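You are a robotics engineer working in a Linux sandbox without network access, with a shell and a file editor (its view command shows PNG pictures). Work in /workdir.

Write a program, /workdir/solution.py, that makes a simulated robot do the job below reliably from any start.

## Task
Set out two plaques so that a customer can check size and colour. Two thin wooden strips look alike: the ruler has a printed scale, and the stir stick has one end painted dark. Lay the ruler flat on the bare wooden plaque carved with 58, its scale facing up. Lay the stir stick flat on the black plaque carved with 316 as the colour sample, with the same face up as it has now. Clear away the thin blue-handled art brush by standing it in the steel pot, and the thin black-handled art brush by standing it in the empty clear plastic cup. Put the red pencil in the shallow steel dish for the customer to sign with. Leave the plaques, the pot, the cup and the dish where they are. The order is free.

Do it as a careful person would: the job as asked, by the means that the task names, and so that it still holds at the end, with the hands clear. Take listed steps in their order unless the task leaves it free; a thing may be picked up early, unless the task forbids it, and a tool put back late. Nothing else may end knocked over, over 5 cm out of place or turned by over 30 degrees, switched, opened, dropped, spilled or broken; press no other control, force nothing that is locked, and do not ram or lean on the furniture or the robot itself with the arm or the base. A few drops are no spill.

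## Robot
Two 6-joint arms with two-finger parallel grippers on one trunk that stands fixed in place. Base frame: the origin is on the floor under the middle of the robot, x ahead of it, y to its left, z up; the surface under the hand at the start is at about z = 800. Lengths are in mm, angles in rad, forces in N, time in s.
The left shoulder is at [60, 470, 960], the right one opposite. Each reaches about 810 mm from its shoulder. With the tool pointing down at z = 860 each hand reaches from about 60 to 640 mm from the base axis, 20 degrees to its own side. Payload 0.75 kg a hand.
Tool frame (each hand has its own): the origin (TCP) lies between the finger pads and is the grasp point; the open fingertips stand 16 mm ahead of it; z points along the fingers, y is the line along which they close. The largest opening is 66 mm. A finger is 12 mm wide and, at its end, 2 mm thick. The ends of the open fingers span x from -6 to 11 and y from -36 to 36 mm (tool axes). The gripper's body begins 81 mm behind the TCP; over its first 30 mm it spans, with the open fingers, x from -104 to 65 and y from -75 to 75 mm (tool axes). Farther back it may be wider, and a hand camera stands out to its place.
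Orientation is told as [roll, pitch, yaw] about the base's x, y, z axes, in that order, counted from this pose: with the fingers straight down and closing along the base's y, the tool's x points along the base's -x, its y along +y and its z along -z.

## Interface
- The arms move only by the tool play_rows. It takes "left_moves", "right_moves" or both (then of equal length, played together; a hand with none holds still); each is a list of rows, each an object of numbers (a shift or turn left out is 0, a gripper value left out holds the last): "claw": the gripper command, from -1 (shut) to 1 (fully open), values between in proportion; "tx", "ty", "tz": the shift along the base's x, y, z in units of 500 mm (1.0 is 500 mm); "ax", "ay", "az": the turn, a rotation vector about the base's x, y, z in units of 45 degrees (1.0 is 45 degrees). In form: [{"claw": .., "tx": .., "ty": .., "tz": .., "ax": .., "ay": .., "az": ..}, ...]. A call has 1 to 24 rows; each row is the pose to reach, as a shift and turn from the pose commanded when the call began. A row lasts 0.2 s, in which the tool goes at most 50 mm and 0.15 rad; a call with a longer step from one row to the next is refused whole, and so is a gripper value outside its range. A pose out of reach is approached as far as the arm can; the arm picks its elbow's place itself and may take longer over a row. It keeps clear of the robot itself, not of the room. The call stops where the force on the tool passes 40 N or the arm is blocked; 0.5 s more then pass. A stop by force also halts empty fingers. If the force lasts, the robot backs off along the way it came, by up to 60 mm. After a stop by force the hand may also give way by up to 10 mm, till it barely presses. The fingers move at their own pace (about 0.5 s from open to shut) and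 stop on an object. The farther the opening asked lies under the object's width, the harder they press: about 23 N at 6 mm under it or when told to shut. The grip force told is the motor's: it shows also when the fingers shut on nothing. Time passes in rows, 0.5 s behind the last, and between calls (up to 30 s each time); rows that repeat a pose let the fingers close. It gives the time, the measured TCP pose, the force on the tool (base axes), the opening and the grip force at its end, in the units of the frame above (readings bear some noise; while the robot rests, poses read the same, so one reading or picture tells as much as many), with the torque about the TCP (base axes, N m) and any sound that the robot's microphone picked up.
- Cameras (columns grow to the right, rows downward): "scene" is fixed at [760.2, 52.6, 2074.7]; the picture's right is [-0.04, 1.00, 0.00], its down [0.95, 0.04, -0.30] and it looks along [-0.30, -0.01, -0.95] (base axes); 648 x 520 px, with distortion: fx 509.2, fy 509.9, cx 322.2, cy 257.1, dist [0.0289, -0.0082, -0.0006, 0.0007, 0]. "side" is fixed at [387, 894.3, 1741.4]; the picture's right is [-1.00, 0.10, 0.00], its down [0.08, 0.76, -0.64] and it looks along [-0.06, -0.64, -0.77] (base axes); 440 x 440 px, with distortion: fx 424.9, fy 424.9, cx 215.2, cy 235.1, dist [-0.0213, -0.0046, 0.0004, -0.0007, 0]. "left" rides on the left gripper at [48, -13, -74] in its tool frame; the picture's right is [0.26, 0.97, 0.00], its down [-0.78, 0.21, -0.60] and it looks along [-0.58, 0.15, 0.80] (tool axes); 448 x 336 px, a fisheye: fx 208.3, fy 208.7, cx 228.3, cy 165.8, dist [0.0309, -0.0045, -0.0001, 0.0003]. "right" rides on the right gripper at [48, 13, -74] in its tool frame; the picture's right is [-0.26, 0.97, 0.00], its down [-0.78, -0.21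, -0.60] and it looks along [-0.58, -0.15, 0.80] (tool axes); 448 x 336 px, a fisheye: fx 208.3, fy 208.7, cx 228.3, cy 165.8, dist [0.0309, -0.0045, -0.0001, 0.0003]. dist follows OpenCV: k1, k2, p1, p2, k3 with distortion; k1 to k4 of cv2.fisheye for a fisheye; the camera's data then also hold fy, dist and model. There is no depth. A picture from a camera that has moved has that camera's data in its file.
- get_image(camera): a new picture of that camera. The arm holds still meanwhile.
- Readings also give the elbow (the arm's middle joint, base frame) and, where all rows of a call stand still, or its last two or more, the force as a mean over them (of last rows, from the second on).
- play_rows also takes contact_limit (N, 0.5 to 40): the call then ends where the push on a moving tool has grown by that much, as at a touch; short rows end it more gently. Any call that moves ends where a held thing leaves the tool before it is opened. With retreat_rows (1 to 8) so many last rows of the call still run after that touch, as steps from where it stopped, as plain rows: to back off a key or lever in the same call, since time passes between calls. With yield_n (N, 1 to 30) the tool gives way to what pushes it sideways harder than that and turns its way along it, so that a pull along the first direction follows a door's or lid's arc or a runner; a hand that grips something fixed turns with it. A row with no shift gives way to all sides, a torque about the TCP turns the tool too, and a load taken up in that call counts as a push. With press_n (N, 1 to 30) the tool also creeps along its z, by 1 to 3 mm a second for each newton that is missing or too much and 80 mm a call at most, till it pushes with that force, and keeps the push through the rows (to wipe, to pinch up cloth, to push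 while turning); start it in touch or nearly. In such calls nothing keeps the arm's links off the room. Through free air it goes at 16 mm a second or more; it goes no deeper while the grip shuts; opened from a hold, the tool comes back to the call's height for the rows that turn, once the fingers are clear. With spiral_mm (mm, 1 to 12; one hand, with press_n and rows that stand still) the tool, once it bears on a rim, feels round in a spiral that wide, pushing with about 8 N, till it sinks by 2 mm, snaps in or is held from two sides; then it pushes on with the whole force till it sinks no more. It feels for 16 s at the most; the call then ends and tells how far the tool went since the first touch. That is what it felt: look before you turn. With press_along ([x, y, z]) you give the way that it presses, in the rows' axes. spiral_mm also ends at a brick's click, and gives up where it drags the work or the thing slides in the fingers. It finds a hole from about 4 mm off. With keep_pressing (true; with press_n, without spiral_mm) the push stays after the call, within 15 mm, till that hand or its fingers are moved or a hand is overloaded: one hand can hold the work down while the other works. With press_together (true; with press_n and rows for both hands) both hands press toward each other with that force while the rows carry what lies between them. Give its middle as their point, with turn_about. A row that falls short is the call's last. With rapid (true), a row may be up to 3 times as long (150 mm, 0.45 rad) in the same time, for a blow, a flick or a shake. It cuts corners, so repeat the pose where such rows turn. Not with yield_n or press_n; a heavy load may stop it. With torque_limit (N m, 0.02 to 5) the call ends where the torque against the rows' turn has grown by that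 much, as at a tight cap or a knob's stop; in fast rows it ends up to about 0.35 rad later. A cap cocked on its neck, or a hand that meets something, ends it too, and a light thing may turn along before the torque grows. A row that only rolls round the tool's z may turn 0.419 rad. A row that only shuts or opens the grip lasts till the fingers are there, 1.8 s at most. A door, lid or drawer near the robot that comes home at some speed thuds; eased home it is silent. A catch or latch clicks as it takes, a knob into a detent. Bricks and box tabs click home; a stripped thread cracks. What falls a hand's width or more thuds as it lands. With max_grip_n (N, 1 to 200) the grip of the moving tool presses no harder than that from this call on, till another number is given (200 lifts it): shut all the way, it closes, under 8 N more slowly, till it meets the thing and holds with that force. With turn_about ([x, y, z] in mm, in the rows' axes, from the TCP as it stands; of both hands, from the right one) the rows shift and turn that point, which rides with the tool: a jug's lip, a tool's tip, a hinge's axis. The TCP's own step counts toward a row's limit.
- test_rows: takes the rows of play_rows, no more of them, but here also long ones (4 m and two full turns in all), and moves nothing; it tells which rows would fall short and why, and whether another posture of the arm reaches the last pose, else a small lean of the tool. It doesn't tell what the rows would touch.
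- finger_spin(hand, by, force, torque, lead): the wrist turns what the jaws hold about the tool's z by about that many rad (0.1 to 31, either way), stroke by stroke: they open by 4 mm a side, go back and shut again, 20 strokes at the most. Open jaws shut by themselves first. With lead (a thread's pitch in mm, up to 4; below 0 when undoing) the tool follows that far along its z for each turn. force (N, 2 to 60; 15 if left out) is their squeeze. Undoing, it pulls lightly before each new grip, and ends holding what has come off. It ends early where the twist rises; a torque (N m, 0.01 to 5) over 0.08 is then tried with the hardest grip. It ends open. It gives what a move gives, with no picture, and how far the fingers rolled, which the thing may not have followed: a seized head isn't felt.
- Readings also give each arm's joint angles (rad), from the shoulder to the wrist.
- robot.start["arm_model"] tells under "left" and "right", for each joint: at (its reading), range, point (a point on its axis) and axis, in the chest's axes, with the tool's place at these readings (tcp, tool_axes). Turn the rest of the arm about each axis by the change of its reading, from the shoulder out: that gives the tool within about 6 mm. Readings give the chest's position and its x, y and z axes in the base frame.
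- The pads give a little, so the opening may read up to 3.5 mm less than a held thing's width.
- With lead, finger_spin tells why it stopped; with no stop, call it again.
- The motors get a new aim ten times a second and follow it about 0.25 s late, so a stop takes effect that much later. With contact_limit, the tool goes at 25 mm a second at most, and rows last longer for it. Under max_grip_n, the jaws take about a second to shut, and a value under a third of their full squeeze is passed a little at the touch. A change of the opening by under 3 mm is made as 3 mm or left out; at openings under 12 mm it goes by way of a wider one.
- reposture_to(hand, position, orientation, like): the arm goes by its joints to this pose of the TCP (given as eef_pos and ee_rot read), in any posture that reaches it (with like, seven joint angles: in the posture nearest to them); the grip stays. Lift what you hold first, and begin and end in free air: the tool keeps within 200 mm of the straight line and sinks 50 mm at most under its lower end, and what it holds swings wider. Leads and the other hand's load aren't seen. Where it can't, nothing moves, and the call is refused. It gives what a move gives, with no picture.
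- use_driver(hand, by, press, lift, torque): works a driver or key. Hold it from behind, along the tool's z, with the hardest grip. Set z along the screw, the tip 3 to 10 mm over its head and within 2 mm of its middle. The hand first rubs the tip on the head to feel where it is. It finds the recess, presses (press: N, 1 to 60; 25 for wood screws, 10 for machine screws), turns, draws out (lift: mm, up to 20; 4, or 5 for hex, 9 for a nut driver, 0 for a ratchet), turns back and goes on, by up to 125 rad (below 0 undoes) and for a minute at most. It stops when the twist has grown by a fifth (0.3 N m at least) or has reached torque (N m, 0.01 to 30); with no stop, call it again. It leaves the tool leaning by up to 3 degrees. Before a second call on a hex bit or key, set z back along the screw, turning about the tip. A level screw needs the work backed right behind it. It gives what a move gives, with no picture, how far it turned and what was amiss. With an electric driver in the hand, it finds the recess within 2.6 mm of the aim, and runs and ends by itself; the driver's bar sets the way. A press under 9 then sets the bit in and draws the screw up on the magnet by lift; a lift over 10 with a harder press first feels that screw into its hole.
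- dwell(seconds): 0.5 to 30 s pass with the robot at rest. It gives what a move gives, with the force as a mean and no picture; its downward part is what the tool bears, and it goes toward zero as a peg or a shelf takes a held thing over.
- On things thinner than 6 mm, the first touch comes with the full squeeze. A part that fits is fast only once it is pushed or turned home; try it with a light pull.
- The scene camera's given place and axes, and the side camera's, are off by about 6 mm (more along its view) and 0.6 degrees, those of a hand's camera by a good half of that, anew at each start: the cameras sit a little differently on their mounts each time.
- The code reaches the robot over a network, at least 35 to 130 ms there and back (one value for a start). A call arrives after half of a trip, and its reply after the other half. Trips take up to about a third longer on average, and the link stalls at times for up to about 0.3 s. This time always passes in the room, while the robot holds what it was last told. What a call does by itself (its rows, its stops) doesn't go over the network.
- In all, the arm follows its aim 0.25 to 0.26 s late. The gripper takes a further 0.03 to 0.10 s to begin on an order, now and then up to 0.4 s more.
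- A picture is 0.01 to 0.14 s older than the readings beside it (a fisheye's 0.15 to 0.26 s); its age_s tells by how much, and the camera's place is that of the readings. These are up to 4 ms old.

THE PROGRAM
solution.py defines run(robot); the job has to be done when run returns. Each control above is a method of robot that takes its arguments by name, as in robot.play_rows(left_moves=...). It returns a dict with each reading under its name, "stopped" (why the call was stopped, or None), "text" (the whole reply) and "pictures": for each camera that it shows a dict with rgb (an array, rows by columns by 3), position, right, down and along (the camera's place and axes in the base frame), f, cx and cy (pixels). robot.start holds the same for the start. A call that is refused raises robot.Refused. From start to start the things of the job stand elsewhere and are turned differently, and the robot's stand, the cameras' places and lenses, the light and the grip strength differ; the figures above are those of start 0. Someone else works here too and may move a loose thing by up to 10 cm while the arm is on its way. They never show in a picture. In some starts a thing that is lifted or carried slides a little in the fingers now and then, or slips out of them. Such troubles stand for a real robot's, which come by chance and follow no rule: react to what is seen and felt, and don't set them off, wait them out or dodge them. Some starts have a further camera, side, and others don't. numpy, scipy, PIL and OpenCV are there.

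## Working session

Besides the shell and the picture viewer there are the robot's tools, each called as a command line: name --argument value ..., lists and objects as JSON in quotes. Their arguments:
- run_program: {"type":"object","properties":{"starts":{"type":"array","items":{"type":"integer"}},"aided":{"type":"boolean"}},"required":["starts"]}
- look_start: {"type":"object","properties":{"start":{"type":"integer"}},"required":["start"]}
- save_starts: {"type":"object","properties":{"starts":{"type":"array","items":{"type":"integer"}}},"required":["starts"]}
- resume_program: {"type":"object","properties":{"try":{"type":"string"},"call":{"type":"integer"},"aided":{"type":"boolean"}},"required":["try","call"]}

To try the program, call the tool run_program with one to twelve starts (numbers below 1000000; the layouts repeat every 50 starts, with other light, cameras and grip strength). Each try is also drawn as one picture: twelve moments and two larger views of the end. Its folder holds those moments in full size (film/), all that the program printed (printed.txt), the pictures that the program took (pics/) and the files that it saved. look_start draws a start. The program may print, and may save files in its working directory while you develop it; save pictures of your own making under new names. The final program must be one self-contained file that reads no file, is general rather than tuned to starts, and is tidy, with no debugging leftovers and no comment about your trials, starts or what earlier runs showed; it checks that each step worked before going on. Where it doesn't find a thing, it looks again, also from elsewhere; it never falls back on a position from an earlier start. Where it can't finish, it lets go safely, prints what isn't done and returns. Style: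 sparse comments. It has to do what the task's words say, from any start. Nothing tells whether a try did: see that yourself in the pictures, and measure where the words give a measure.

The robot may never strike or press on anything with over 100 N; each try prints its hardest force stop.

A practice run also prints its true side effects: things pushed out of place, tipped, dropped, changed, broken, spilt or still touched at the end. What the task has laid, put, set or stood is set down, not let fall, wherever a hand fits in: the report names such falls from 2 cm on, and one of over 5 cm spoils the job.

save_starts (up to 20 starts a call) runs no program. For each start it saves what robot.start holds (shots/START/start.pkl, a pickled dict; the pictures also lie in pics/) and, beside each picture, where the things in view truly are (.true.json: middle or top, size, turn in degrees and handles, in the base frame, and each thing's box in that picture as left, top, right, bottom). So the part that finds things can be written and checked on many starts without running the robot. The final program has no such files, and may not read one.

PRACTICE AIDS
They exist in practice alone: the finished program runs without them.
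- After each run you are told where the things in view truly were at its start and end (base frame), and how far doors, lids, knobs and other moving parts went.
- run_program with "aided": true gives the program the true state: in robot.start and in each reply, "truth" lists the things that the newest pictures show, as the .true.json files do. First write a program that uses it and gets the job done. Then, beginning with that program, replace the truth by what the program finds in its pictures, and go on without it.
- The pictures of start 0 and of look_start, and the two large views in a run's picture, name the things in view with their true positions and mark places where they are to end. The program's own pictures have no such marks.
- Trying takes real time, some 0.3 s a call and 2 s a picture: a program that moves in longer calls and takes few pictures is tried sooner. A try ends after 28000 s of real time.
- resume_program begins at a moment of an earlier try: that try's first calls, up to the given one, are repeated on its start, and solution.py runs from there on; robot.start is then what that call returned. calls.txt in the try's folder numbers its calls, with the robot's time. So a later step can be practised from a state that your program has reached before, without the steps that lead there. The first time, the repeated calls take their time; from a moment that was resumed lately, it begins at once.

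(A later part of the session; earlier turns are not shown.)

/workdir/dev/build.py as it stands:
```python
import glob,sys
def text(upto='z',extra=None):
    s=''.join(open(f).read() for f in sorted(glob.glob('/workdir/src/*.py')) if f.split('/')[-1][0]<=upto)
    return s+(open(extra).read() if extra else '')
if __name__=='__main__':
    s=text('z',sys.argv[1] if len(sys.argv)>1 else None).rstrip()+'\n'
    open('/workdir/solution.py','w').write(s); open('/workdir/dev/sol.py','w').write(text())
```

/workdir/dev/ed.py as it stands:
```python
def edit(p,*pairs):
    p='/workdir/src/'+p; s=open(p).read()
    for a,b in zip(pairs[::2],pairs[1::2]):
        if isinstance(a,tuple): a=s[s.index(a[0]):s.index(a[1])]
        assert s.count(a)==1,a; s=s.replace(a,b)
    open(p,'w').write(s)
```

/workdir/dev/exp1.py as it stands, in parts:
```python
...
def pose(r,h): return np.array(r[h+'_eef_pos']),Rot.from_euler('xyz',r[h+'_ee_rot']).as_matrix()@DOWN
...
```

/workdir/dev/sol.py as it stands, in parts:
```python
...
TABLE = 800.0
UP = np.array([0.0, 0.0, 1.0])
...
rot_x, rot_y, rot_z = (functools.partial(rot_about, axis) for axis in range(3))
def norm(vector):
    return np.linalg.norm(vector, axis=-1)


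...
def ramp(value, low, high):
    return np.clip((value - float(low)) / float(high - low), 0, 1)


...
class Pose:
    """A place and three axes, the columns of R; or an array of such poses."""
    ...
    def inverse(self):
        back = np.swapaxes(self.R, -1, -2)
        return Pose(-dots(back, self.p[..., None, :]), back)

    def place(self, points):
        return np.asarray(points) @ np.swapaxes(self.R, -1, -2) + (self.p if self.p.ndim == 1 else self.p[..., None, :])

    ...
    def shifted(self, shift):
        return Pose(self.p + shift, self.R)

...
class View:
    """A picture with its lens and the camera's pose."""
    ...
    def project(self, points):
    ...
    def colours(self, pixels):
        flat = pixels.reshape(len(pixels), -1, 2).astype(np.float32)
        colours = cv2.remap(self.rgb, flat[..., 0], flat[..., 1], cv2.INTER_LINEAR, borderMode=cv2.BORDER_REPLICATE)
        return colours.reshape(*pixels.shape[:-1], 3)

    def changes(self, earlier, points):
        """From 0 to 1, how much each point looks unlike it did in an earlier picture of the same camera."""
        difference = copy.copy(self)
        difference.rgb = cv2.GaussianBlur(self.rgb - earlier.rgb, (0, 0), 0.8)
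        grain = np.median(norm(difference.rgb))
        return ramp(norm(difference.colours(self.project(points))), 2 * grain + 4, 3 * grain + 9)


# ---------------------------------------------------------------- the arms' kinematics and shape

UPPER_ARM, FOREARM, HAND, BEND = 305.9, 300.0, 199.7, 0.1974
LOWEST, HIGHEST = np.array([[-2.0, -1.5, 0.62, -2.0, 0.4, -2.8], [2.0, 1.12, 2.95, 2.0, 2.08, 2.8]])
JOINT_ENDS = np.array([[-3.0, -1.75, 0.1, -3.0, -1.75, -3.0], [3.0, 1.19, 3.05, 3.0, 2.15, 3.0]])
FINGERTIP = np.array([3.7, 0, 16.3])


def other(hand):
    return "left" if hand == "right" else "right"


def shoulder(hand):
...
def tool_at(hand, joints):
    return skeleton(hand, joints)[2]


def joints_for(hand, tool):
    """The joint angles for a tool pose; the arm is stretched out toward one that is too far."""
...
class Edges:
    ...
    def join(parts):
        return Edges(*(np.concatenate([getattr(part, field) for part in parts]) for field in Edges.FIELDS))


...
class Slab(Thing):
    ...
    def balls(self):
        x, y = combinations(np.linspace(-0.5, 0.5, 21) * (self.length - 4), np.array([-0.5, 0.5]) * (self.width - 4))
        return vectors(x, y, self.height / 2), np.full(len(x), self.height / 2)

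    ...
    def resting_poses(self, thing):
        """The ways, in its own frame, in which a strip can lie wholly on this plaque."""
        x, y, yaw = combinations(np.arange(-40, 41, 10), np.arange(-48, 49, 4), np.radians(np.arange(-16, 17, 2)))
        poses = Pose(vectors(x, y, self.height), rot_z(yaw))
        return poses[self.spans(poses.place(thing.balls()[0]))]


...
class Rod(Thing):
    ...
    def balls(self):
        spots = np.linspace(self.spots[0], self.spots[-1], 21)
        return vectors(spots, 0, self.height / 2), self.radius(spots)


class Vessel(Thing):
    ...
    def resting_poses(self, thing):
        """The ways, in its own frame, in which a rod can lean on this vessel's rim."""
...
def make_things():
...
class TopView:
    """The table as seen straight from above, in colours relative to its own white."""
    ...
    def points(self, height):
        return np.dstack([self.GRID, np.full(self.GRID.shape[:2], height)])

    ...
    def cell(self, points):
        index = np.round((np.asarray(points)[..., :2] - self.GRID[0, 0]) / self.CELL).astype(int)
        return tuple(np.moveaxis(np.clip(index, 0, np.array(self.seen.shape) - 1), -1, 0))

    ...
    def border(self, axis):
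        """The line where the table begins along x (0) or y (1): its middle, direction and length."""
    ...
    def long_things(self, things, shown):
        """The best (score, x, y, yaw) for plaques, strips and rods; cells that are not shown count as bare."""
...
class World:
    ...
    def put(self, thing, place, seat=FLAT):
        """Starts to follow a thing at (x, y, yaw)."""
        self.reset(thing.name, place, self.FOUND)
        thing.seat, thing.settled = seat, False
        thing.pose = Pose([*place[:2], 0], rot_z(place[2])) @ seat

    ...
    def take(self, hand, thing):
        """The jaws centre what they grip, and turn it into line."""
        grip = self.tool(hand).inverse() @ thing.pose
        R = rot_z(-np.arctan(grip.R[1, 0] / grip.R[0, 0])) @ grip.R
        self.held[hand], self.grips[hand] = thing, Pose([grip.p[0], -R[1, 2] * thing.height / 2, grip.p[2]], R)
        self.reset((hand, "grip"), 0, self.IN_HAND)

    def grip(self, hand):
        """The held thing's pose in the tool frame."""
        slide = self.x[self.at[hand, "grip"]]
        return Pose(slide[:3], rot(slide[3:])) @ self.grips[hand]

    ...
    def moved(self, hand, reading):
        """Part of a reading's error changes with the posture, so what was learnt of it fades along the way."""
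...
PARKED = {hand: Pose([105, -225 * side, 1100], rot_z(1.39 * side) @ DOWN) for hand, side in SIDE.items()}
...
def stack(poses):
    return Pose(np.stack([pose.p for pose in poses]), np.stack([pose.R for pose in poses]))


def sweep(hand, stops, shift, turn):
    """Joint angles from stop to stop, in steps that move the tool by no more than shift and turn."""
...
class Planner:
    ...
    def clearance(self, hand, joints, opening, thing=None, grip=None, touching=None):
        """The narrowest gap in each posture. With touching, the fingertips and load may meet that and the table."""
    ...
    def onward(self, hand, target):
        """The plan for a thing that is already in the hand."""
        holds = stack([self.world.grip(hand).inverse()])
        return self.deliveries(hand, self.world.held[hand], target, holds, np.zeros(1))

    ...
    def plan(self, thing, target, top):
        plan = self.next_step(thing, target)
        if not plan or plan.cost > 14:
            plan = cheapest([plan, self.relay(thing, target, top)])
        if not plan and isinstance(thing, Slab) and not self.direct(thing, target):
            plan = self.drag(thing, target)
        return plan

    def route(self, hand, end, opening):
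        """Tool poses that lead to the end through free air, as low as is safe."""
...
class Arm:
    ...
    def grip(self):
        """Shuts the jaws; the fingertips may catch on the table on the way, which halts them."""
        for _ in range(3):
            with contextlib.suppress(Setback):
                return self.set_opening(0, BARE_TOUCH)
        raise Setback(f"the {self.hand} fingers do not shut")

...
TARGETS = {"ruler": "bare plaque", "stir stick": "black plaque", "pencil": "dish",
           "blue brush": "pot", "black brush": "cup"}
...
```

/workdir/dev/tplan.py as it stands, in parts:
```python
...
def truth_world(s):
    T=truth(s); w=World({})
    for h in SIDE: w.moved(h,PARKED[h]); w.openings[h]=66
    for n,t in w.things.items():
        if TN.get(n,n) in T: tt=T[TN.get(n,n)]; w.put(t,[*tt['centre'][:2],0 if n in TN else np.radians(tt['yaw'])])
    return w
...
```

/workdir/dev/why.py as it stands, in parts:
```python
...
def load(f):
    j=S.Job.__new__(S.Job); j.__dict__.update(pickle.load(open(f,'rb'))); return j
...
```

```bash
cd /workdir/dev; export OMP_NUM_THREADS=1; python build.py; cat tplan.py; cat slips2.py | head -60; cat truth.py; cat load2.py
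```

```text
from tw import *
from truth import load
def truth_world(s):
    T=truth(s); w=World({})
    for h in SIDE: w.moved(h,PARKED[h]); w.openings[h]=66
    for n,t in w.things.items():
        if TN.get(n,n) in T: tt=T[TN.get(n,n)]; w.put(t,[*tt['centre'][:2],0 if n in TN else np.radians(tt['yaw'])])
    return w
def show(p):
    if not p: return 'NONE'
    g=p.grasp; tip=g.place(FINGERTIP); pitch=np.degrees(np.arcsin(g.R[0,2])); o=f"{p.hand[0]}{p.cost:.0f} s{tip[0]:.0f} p{pitch:.0f} f{int(g.R[0,0]>0)}"
    if not (p.means=="drag"):
        q=min(joints_for(p.hand,p.thing.pose@g)[2],joints_for(p.hand,p.target.pose@p.goal@g)[2],joints_for(p.hand,p.target.pose@p.goal.shifted(p.entry)@g)[2])
        if q<0.85: o+=f' Q{q:.2f}'
    if isinstance(p.target,Slab) and not (p.means=="drag"): o+=f" @{p.goal.p[0]:.0f},{p.goal.p[1]:.0f},{np.degrees(np.arcsin(abs(p.goal.R[2,1]))):.0f}"
    if (p.means=="drag"): return o+f' DRAG{p.entry.round()}'
    if p.target.name=='table': o+=f" R{p.target.pose.p[0]:.0f},{p.target.pose.p[1]:.0f}"
    return o
if __name__=='__main__':
  for s in map(int,sys.argv[1:]) if len(sys.argv)>1 else range(40):
    w=truth_world(s); pl=Planner(w); top=TopView(View(load(s)['pictures']['scene'])); o=[]; t0=time.time()
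    x=top.GRID[...,0]; b=top.border(0); top.bare=(x>(b[0][0] if b else 250))&(np.abs(top.GRID[...,1])<600)
    for n,tn in TARGETS.items():
        th=w.things[n]; p=pl.plan(th,w.things[tn],top); t=show(p)
        if p and p.target.name=='table':
            th.pose=p.target.pose; p=pl.plan(th,w.things[tn],top); t+=' > '+show(p)
        if p: th.pose=p.target.pose@p.goal; th.settled=True
        o.append(t)
    print(s,' | '.join(o),f'{time.time()-t0:.1f}s')
import glob,re,numpy as np,collections
R=[]
num=r'(-?[\d.]+(?:e-?\d+)?)'
for d in sorted(glob.glob('/workdir/runs/0*')):
    if int(d.split('/')[-1][:3])<12: continue
    try: L=open(d+'/log.txt').read()
    except: continue
    for m in re.finditer(r'PICK (ruler|stir stick)>([a-z ]+) (left|right) cost \S+ spot (\S+) pitch (\S+)(.*?)\n(.*?)(?=PICK |SURVEY|\Z)',L,re.S):
        body=m.group(7)
        if m.group(6).endswith('turn'): continue
        j=re.search(r'jaws 0 -> (\S+) (\S+) \[\s*(\S+)\s+(\S+)\s+(\S+?)\s*\]',body)
        if not j or 'did not get hold' in body: continue
        t=re.search(r'touched \[\s*(\S+)\s+(\S+)\s+(\S+?)\s*\]',body)
        pr=re.findall(r'press \[(\S+), (\S+), (\S+)\] \[(\S+), (\S+), (\S+)\]',body)
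        errs=re.findall(r'err \[.*?\] \[\s*(\S+)\s+(\S+)\s+(\S+?)\s*\]',body[:j.start()])
        R.append(dict(run=d.split('/')[-1],name=m.group(1),tg=m.group(2),hand=m.group(3),spot=abs(float(m.group(4))),pitch=abs(float(m.group(5))),o=float(j.group(1)),F=float(j.group(2)),z=float(j.group(5)),
          tz=float(t.group(3)) if t else np.nan,dz=float(pr[-1][2])-float(pr[-2][2]) if len(pr)>1 else np.nan,Fz=float(pr[-1][5]) if pr else np.nan,roll=np.hypot(float(errs[-1][0]),float(errs[-1][1])) if errs else np.nan,slip='slipped' in body))
if __name__=='__main__':
  for name in ('ruler','stir stick'):
    A=[r for r in R if r['name']==name]; print(name,len(A),sum(r['slip'] for r in A))
    for k in ('spot','pitch','o','F','z','tz','dz','Fz','roll'):
        v=np.array([r[k] for r in A]); s=np.array([r['slip'] for r in A]); ok=np.isfinite(v); v,s=v[ok],s[ok]
        q=np.percentile(v,[0,25,50,75,100]); b=np.clip(np.searchsorted(q,v,'right')-1,0,3)
        print('  ',k,q.round(1),[f'{s[b==i].sum()}/{(b==i).sum()}' for i in range(4)])
  by=collections.defaultdict(list)
  for r in R: by[r['run']].append(r['name'][0].upper() if r['slip'] else r['name'][0])
  print({k:''.join(v) for k,v in by.items() if ''.join(v)!=''.join(v).lower()})
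import json,pickle,numpy as np,glob
def load(s): return pickle.load(open(f'/workdir/shots/{s}/start.pkl','rb'))
def truth(s):
    out={}
    for f in glob.glob(f'/workdir/shots/{s}/pics/*.true.json'):
        for t in json.load(open(f))['things']:
            n=t['name']
            out[(n,tuple(t['centre']))]=t
    res={}
    br=sorted([t for (n,_),t in out.items() if n=='art brush'],key=lambda t:t['centre'][1])
    for (n,_),t in out.items():
        if n!='art brush': res[n]=t
    for t in br: res['black brush' if t['centre'][1]<0 else 'blue brush']=t
    return res
if __name__=='__main__':
    T={s:truth(s) for s in range(40)}
    names=sorted({n for t in T.values() for n in t})
    for n in names:
        a=np.array([t[n]['centre']+t[n]['size']+[t[n]['yaw'],t[n]['tilt']]+t[n]['foot_top_z'] for t in T.values() if n in t])
        print(n,len(a)); print('  min',a.min(0)); print('  max',a.max(0)); print('  yaw',sorted(a[:,6].astype(int).tolist()))
import pickle,glob
from sol import *
def world(s):
    Q=lambda p:p and Pose(*p)
    w=World({h:Q(p) for h,p in s['mounts'].items()}); w.x,w.P=s['x'].copy(),s['P'].copy(); w.openings=dict(s['openings'])
    w.readings={h:Q(p) for h,p in s['readings'].items()}; w.grips={h:Q(p) for h,p in s['grips'].items()}
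    w.aligned=set(SIDE)
    w.held={h:n and w.things[n] for h,n in s['held'].items()}
    for n,(p,seat,settled,L) in s['things'].items():
        t=w.things[n]; t.pose,t.seat,t.settled=Q(p),Q(seat),settled
        if isinstance(t,Border): t.length=L
    return w
def snaps(pattern='*'):
    for f in sorted(glob.glob(f'/workdir/runs/{pattern}/snap2.pkl')):
        for s in pickle.load(open(f,'rb')): yield f.split('/')[-2],s
```

```bash
cd /workdir/dev; export OMP_NUM_THREADS=1; ls ../shots | sort -n | tr '\n' ' '; cat > low.py <<'E'
from tplan import *
import sol
LIFT=getattr(sol,'carry_height',None)
def leg(w,pl,p):
    th,h=p.thing,p.hand
    tool=th.pose@p.grasp
    lift=35 if LIFT is None else LIFT(w,pl,th)
    w.moved(h,tool); w.openings[h]=th.width; w.take(h,th); w.moved(h,tool.shifted(lift*UP))
    q=pl.onward(h,p.target)
    end=q.target.pose@q.goal.shifted(q.entry)@w.grip(h).inverse()
    t0=time.time(); stops=pl.route(h,end,th.width); dt=time.time()-t0
    J=sweep(h,joints_for(h,stack([w.tool(h)]+stops)),8,0.05)
    L=tool_at(h,J)@w.grip(h); g=(q.target.pose@q.goal)
    gap=pl.clearance(h,J,th.width,th,w.grip(h)).min()
    d=norm(L.p[:,:2]-g.p[:2]); z=L.p[:,2]-TABLE
    w.held[h]=None; w.moved(h,PARKED[h]); w.openings[h]=66; th.pose=g
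    return z.max(), z[d<100].max()-19, z[d<60].max()-19, gap, d[0], dt
if __name__=='__main__':
  R=[]
  for s in map(int,sys.argv[1:]) if len(sys.argv)>1 else range(50):
    try: w=truth_world(s); top=TopView(View(load(s)['pictures']['scene']))
    except Exception as e: continue
    pl=Planner(w); o=[]
    x=top.GRID[...,0]; b=top.border(0); top.bare=(x>(b[0][0] if b else 250))&(np.abs(top.GRID[...,1])<600)
    for n in ('ruler','stir stick'):
        th=w.things[n]; tn=TARGETS[n]; p=pl.plan(th,w.things[tn],top)
        if not p or p.means!='carry': o.append('--'); continue
        t=''
        if p.target.name=='table':
            r=leg(w,pl,p); t=f'(relay top {r[0]:.0f} gap {r[3]:.0f}) '; w.put(th,[*th.pose.p[:2],th.pose.yaw]); p=pl.plan(th,w.things[tn],top)
            if not p or p.target.name=='table': o.append('--'); continue
        r=leg(w,pl,p); R.append(r); th.settled=True
        o.append(t+'top %.0f fall100 %.0f fall60 %.0f gap %.0f dist %.0f %.1fs'%r)
    print(s,' | '.join(o))
  R=np.array(R); print(len(R),'fall100>45',(R[:,1]>45).sum(),'fall60>45',(R[:,2]>45).sum(),'top>50',(R[:,0]>50).sum(),'min gap',np.sort(R[:,3])[:8].round())
E
python low.py
```

```text
0 1 2 3 4 5 6 7 8 9 10 11 12 13 14 15 16 17 18 19 20 21 22 23 24 25 26 27 28 29 30 31 32 33 34 35 36 37 38 39 40 41 42 43 44 45 46 47 48 49 0 top 62 fall100 43 fall60 43 gap 36 dist 218 0.1s | top 61 fall100 42 fall60 42 gap 2 dist 122 0.1s
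1 top 59 fall100 40 fall60 40 gap 36 dist 217 0.1s | top 59 fall100 40 fall60 40 gap 24 dist 107 0.1s
2 top 59 fall100 40 fall60 40 gap 24 dist 129 0.1s | top 64 fall100 45 fall60 45 gap 27 dist 122 0.1s
3 top 56 fall100 38 fall60 38 gap 19 dist 123 0.1s | top 59 fall100 40 fall60 40 gap 27 dist 126 0.1s
4 top 56 fall100 38 fall60 38 gap 25 dist 173 0.1s | top 61 fall100 42 fall60 42 gap 22 dist 110 0.0s
5 top 59 fall100 40 fall60 40 gap 32 dist 191 0.1s | top 64 fall100 45 fall60 45 gap 16 dist 130 0.1s
6 top 59 fall100 40 fall60 40 gap 25 dist 169 0.1s | top 64 fall100 45 fall60 45 gap 27 dist 122 0.1s
7 top 56 fall100 37 fall60 37 gap 22 dist 139 0.1s | top 61 fall100 42 fall60 42 gap 17 dist 123 0.1s
8 top 56 fall100 38 fall60 38 gap 23 dist 117 0.1s | top 61 fall100 42 fall60 42 gap 22 dist 137 0.1s
9 top 65 fall100 46 fall60 46 gap 31 dist 176 0.1s | top 61 fall100 42 fall60 42 gap 21 dist 129 0.1s
10 top 56 fall100 38 fall60 38 gap 22 dist 141 0.1s | top 59 fall100 40 fall60 40 gap 27 dist 126 0.1s
11 top 62 fall100 43 fall60 43 gap 32 dist 181 0.1s | top 64 fall100 45 fall60 45 gap 18 dist 128 0.1s
12 top 56 fall100 37 fall60 37 gap 22 dist 118 0.1s | top 61 fall100 42 fall60 42 gap 27 dist 123 0.1s
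13 top 59 fall100 40 fall60 40 gap 17 dist 200 0.1s | top 61 fall100 42 fall60 42 gap 27 dist 123 0.1s
14 top 56 fall100 38 fall60 38 gap 21 dist 126 0.1s | top 62 fall100 42 fall60 42 gap 15 dist 194 0.1s
15 top 56 fall100 38 fall60 38 gap 19 dist 113 0.1s | top 61 fall100 42 fall60 42 gap 23 dist 123 0.1s
16 top 56 fall100 38 fall60 38 gap 25 dist 130 0.1s | top 59 fall100 40 fall60 40 gap 23 dist 111 0.1s
17 top 62 fall100 43 fall60 43 gap 34 dist 185 0.0s | top 59 fall100 40 fall60 40 gap 24 dist 111 0.0s
18 top 59 fall100 40 fall60 40 gap 31 dist 182 0.1s | top 61 fall100 42 fall60 42 gap 21 dist 121 0.1s
19 top 59 fall100 40 fall60 40 gap 25 dist 153 0.1s | top 64 fall100 45 fall60 45 gap 23 dist 111 0.1s
20 top 56 fall100 38 fall60 38 gap 17 dist 156 0.1s | top 61 fall100 42 fall60 42 gap 22 dist 101 0.1s
21 top 59 fall100 40 fall60 40 gap 30 dist 226 0.1s | top 61 fall100 42 fall60 42 gap 23 dist 108 0.1s
22 top 56 fall100 38 fall60 38 gap 22 dist 125 0.1s | top 61 fall100 42 fall60 42 gap 23 dist 92 0.1s
23 top 56 fall100 38 fall60 38 gap 29 dist 162 0.1s | top 61 fall100 42 fall60 42 gap 27 dist 123 0.1s
24 top 62 fall100 43 fall60 43 gap 28 dist 215 0.1s | top 64 fall100 45 fall60 45 gap 22 dist 92 0.1s
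25 top 59 fall100 40 fall60 40 gap 20 dist 141 0.1s | top 64 fall100 45 fall60 45 gap 27 dist 122 0.1s
26 top 62 fall100 43 fall60 43 gap 30 dist 159 0.1s | top 64 fall100 45 fall60 45 gap 20 dist 106 0.1s
27 top 56 fall100 38 fall60 38 gap 25 dist 134 0.0s | top 59 fall100 40 fall60 40 gap 22 dist 126 0.1s
28 top 65 fall100 46 fall60 46 gap 34 dist 202 0.1s | top 61 fall100 42 fall60 42 gap 26 dist 118 0.1s
29 top 59 fall100 40 fall60 40 gap 23 dist 140 0.1s | top 61 fall100 42 fall60 42 gap 26 dist 115 0.1s
30 top 59 fall100 40 fall60 40 gap 27 dist 225 0.1s | top 64 fall100 45 fall60 45 gap 20 dist 122 0.1s
31 top 56 fall100 38 fall60 38 gap 26 dist 134 0.1s | top 61 fall100 42 fall60 42 gap 22 dist 115 0.0s
32 top 57 fall100 38 fall60 38 gap 25 dist 133 0.1s | top 64 fall100 45 fall60 45 gap 27 dist 134 0.1s
33 top 56 fall100 38 fall60 38 gap 25 dist 175 0.1s | top 61 fall100 42 fall60 42 gap 25 dist 129 0.1s
34 top 124 fall100 105 fall60 103 gap 20 dist 202 0.1s | top 61 fall100 42 fall60 42 gap 31 dist 156 0.1s
35 top 56 fall100 38 fall60 38 gap 19 dist 170 0.1s | top 61 fall100 42 fall60 42 gap 25 dist 123 0.1s
36 top 62 fall100 43 fall60 42 gap 27 dist 196 0.1s | top 64 fall100 45 fall60 45 gap 21 dist 128 0.1s
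37 top 59 fall100 40 fall60 40 gap 23 dist 126 0.1s | top 61 fall100 42 fall60 42 gap 26 dist 125 0.1s
38 top 56 fall100 38 fall60 38 gap 21 dist 104 0.1s | top 61 fall100 42 fall60 42 gap 27 dist 123 0.0s
39 top 56 fall100 38 fall60 38 gap 20 dist 163 0.1s | top 64 fall100 45 fall60 45 gap 8 dist 122 0.1s
40 top 56 fall100 38 fall60 38 gap 22 dist 107 0.1s | top 64 fall100 45 fall60 45 gap 10 dist 122 0.1s
41 top 56 fall100 38 fall60 38 gap 21 dist 111 0.1s | top 61 fall100 42 fall60 42 gap 25 dist 122 0.1s
42 top 56 fall100 38 fall60 38 gap 26 dist 134 0.0s | top 56 fall100 38 fall60 38 gap 19 dist 112 0.1s
43 top 56 fall100 38 fall60 38 gap 19 dist 131 0.1s | top 56 fall100 38 fall60 38 gap 25 dist 181 0.1s
44 top 56 fall100 38 fall60 38 gap 22 dist 169 0.1s | top 61 fall100 42 fall60 42 gap 29 dist 152 0.1s
45 top 59 fall100 40 fall60 40 gap 33 dist 199 0.1s | top 61 fall100 42 fall60 42 gap 21 dist 107 0.1s
46 top 57 fall100 38 fall60 38 gap 25 dist 169 0.1s | top 59 fall100 40 fall60 40 gap 22 dist 172 0.1s
47 top 59 fall100 40 fall60 40 gap 34 dist 212 0.1s | top 61 fall100 42 fall60 42 gap 21 dist 94 0.1s
48 top 57 fall100 38 fall60 38 gap 25 dist 134 0.1s | top 61 fall100 42 fall60 42 gap 24 dist 132 0.1s
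49 top 56 fall100 38 fall60 38 gap 24 dist 137 0.1s | top 64 fall100 45 fall60 45 gap 20 dist 83 0.1s
100 fall100>45 3 fall60>45 3 top>50 100 min gap [ 2.  8. 10. 15. 16. 17. 17. 17.]
```

```bash
cd /workdir/runs; cat 0[2-5]*/printed.txt | sed 's/(.*//' | sort | uniq -c | sort -rn | head -40; ls -d 0[2-5]* | wc -l; grep -l 'plaque is not where\|ruler has shifted\|stick has shifted' 0*/printed.txt | tr '\n' ' '
```

```text
     34 Trying again: the ruler is not where it was.
     32 Trying again: the ruler slipped out of the fingers.
     30 Trying again: the pencil is not where it was.
     27 Trying again: the stir stick slipped out of the fingers.
     25 Trying again: the black brush is not where it was.
     16 Trying again: the blue brush is not where it was.
     16 Trying again: EXPERIMENT turn it.
     13 Trying again: the stir stick lies upside down.
      9 Trying again: the black brush has shifted in the fingers.
      8 Trying again: the ruler lies with its scale down.
      7 Trying again: the pencil has shifted in the fingers.
      5 Trying again: the fingers did not get hold of the stir stick.
      4 Not done: the blue brush is not in its place at the pot.
      4 Not done: the black brush is not in its place at the cup.
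      3 Trying again: the right arm did not finish a move 
      3 Trying again: the blue brush has shifted in the fingers.
      3 Trying again: the blue brush cannot be taken on as it lies in the fingers.
      3 Not done: the stir stick is not in its place at the black plaque.
      3 Not done: the ruler is not in its place at the bare plaque.
      2 Trying again: the ruler has shifted in the fingers.
      2 Trying again: the left arm did not finish a move 
      2 Trying again: the fingers did not get hold of the ruler.
      2 Not done: the pencil is not in its place at the dish.
      1 Trying again: the stir stick lies the right way up.
      1 Trying again: the stir stick is not where it was.
      1 Trying again: the cup is not where it was.
      1 Traceback 
      1 KeyError: 'left_eef_pos'
      1 9 [362.1, -512.8, 946.2] [12.8, -4.1, -0.2] 30.9 [
      1 6 [363.9, -515.3, 941.6] [0.8, -0.2, -9.9] 30.9 [
      1 3 [366.2, -516.0, 896.0] [1.1, -1.1, -9.0] 30.9 [
      1 24 [333.1, -495.3, 944.5] [12.3, -2.6, -1.0] 30.9 [
      1 21 [339.0, -498.3, 944.8] [12.5, -2.2, -2.7] 30.9 [
      1 18 [344.9, -501.5, 945.4] [11.4, -2.0, -1.6] 30.9 [
      1 15 [350.4, -505.0, 944.9] [12.9, -3.7, -1.9] 30.9 [
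      1 12 [356.5, -509.3, 946.0] [11.7, -1.8, -1.0] 30.9 [
      1   File "solution.py", line 1877, in _j
      1   File "solution.py", line 1858, in run
      1   File "solution.py", line 1770, in run
      1   File "solution.py", line 1479, in __init__
302
014_start52/printed.txt 017_start70/printed.txt 021_start101/printed.txt 
```

```bash
cd /workdir; sed -n 28,52p runs/058_start5027/calls.txt | tr '\n' ';'; python - <<'E'
import cv2, numpy as np
r='runs/058_start5027/pics/'
b=[cv2.imread(r+n+'_right.png') for n in ['044','048','051','058']]
cv2.imwrite('view/a.png',np.hstack(b))
E
cat runs/058_start5027/pics/051_right.json; echo; cat runs/058_start5027/pics/058_right.json; echo; grep -l 'SEAT\|shares' runs/0[2-5]*/log.txt | wc -l
```

```text
28 51.9 s play_rows;29 54.9 s play_rows;30 60.6 s play_rows;31 61.4 s play_rows;32 61.5 s get_image;33 67.0 s play_rows;34 67.1 s get_image;35 69.3 s play_rows;36 70.6 s play_rows;37 71.6 s play_rows;38 71.7 s get_image;39 72.9 s play_rows;40 73.0 s get_image;41 74.6 s play_rows;42 76.1 s play_rows;43 77.5 s play_rows;44 78.9 s play_rows;45 81.2 s play_rows;46 81.3 s get_image;47 83.3 s play_rows;48 86.4 s play_rows;49 90.5 s play_rows;50 90.7 s get_image;51 97.3 s play_rows;52 98.1 s play_rows;{"position": [555.7, -320.0, 923.4], "right": [-0.9809, 0.1877, -0.0496], "down": [0.1247, 0.8044, 0.5809], "along": [0.1489, 0.5636, -0.8125], "f": 208.3, "cx": 228.3, "cy": 165.8, "fy": 208.7, "dist": [0.0309, -0.0045, -0.0001, 0.0003], "model": "fisheye", "age_s": 0.189}
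{"position": [553.3, -321.0, 944.1], "right": [-0.9794, 0.1968, -0.0454], "down": [0.1331, 0.7984, 0.5872], "along": [0.1518, 0.5691, -0.8082], "f": 208.3, "cx": 228.3, "cy": 165.8, "fy": 208.7, "dist": [0.0309, -0.0045, -0.0001, 0.0003], "model": "fisheye", "age_s": 0.18}
172
```

View /workdir/view/a.png

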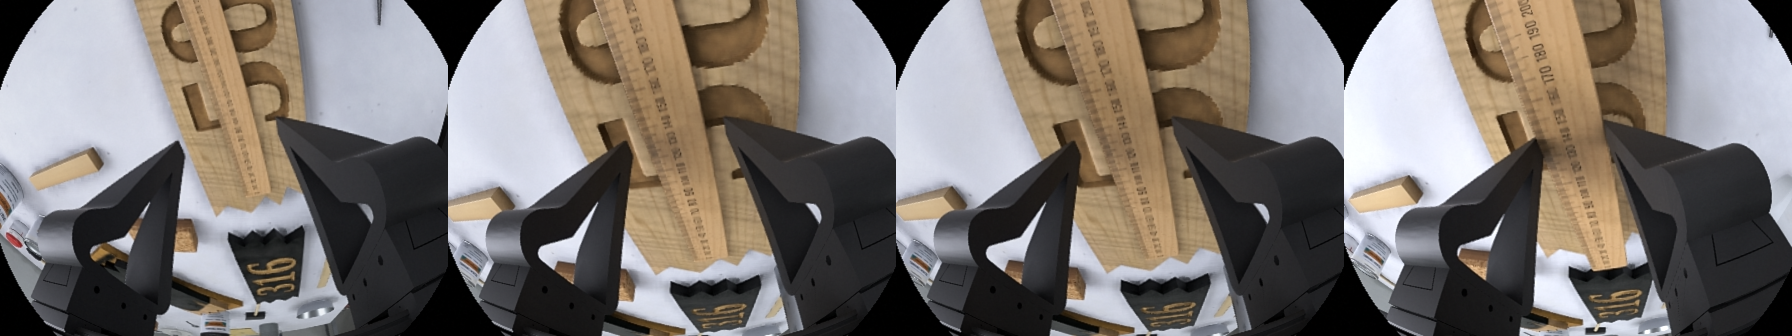

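```bash
cd /workdir/dev; export OMP_NUM_THREADS=1; cat ed.py; cat > e1.py <<'E'
from ed import edit
edit('a_geometry.py', '''        return ramp(norm(difference.colours(self.project(points))), 2 * grain + 4, 3 * grain + 9)
''', '''        return ramp(norm(difference.colours(self.project(points))), 2 * grain + 4, 3 * grain + 9)

    def catch_up(self, earlier, points):
        """The earlier picture, with the thing that now covers these points moved to where it has been nudged."""
        region, warp = np.zeros(self.rgb.shape[:2], np.uint8), np.eye(2, 3, dtype=np.float32)
        cv2.fillConvexPoly(region, cv2.convexHull(self.project(points).round().astype(np.int32)), 1)
        region = cv2.dilate(region, np.ones((7, 7), np.uint8))
        for blur in (21, 9, 3):
            with contextlib.suppress(cv2.error):
                _, warp = cv2.findTransformECC(earlier.rgb.mean(-1), self.rgb.mean(-1), warp.copy(), cv2.MOTION_AFFINE,
                                               (cv2.TERM_CRITERIA_COUNT, 12, 0), region, blur)
        moved = copy.copy(earlier)
        moved.rgb = np.where(region[..., None], cv2.warpAffine(earlier.rgb, warp, region.shape[::-1]), earlier.rgb)
        return min(earlier, moved, key=lambda view: np.median(norm(self.rgb - view.rgb)[region > 0]))
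''')
E
python e1.py; python - <<'E'
import build; open('sol.py','w').write(build.text())
E
cat > chg.py <<'E'
import json, cv2, numpy as np, sys, time
from sol import *
def V(p):
    d=json.load(open(p+'.json')); d['rgb']=cv2.imread(p+'.png')[...,::-1].copy(); return View(d)
r='../runs/058_start5027/pics/'
e=V(r+'020_scene'); out=[]
T=make_things(); pl,ru=T['bare plaque'],T['ruler']
for n in ['041','063','187','210','256']:
    v=V(r+n+'_scene'); t=TopView(v)
    s,x,y,yaw=t.long_things([pl],t.seen)[pl.name]; pl.pose=Pose([x,y,TABLE],rot_z(yaw))
    t0=time.time(); e2=v.catch_up(e,pl.pose.place(pl.balls()[0])); dt=time.time()-t0
    poses=pl.pose@pl.resting_poses(ru)
    inner,outer=(v.changes(e2,poses.place(ru.balls()[0][4:]*[1,w,1])).mean(-1) for w in (.6,1.4))
    b=poses[(inner+outer).argmax()]; print(n,e2 is e,round(dt,2),pl.pose.p.round(),inner.max().round(2),b.p.round(),np.degrees(b.yaw).round())
    P=t.points(819)
    c=v.changes(e2,P); col=v.colours(v.project(P)).astype(np.uint8)
    i,j=t.cell(b.place(ru.balls()[0])); col[i,j]=0,0,255
    sl=(slice(110,210),slice(90,310))
    out.append(np.vstack([col[sl][...,::-1],cv2.cvtColor((c[sl]*255).astype(np.uint8),cv2.COLOR_GRAY2BGR)]))
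cv2.imwrite('../view/a.png',cv2.resize(np.hstack(out),None,fx=1.7,fy=1.7,interpolation=cv2.INTER_CUBIC))
E
python chg.py
```

```text
def edit(p,*pairs):
    p='/workdir/src/'+p; s=open(p).read()
    for a,b in zip(pairs[::2],pairs[1::2]):
        if isinstance(a,tuple): a=s[s.index(a[0]):s.index(a[1])]
        assert s.count(a)==1,a; s=s.replace(a,b)
    open(p,'w').write(s)
041 True 0.61 [ 542. -302.  800.] 1.0 [ 554. -292.  819.] 94.0
063 False 0.64 [ 552. -302.  800.] 1.0 [ 552. -292.  819.] 86.0
187 False 0.65 [ 552. -302.  800.] 1.0 [ 552. -292.  819.] 86.0
210 False 0.57 [ 555. -302.  800.] 0.99 [ 555. -312.  819.] 88.0
256 False 0.6 [ 562. -302.  800.] 0.99 [ 558. -302.  819.] 88.0
```

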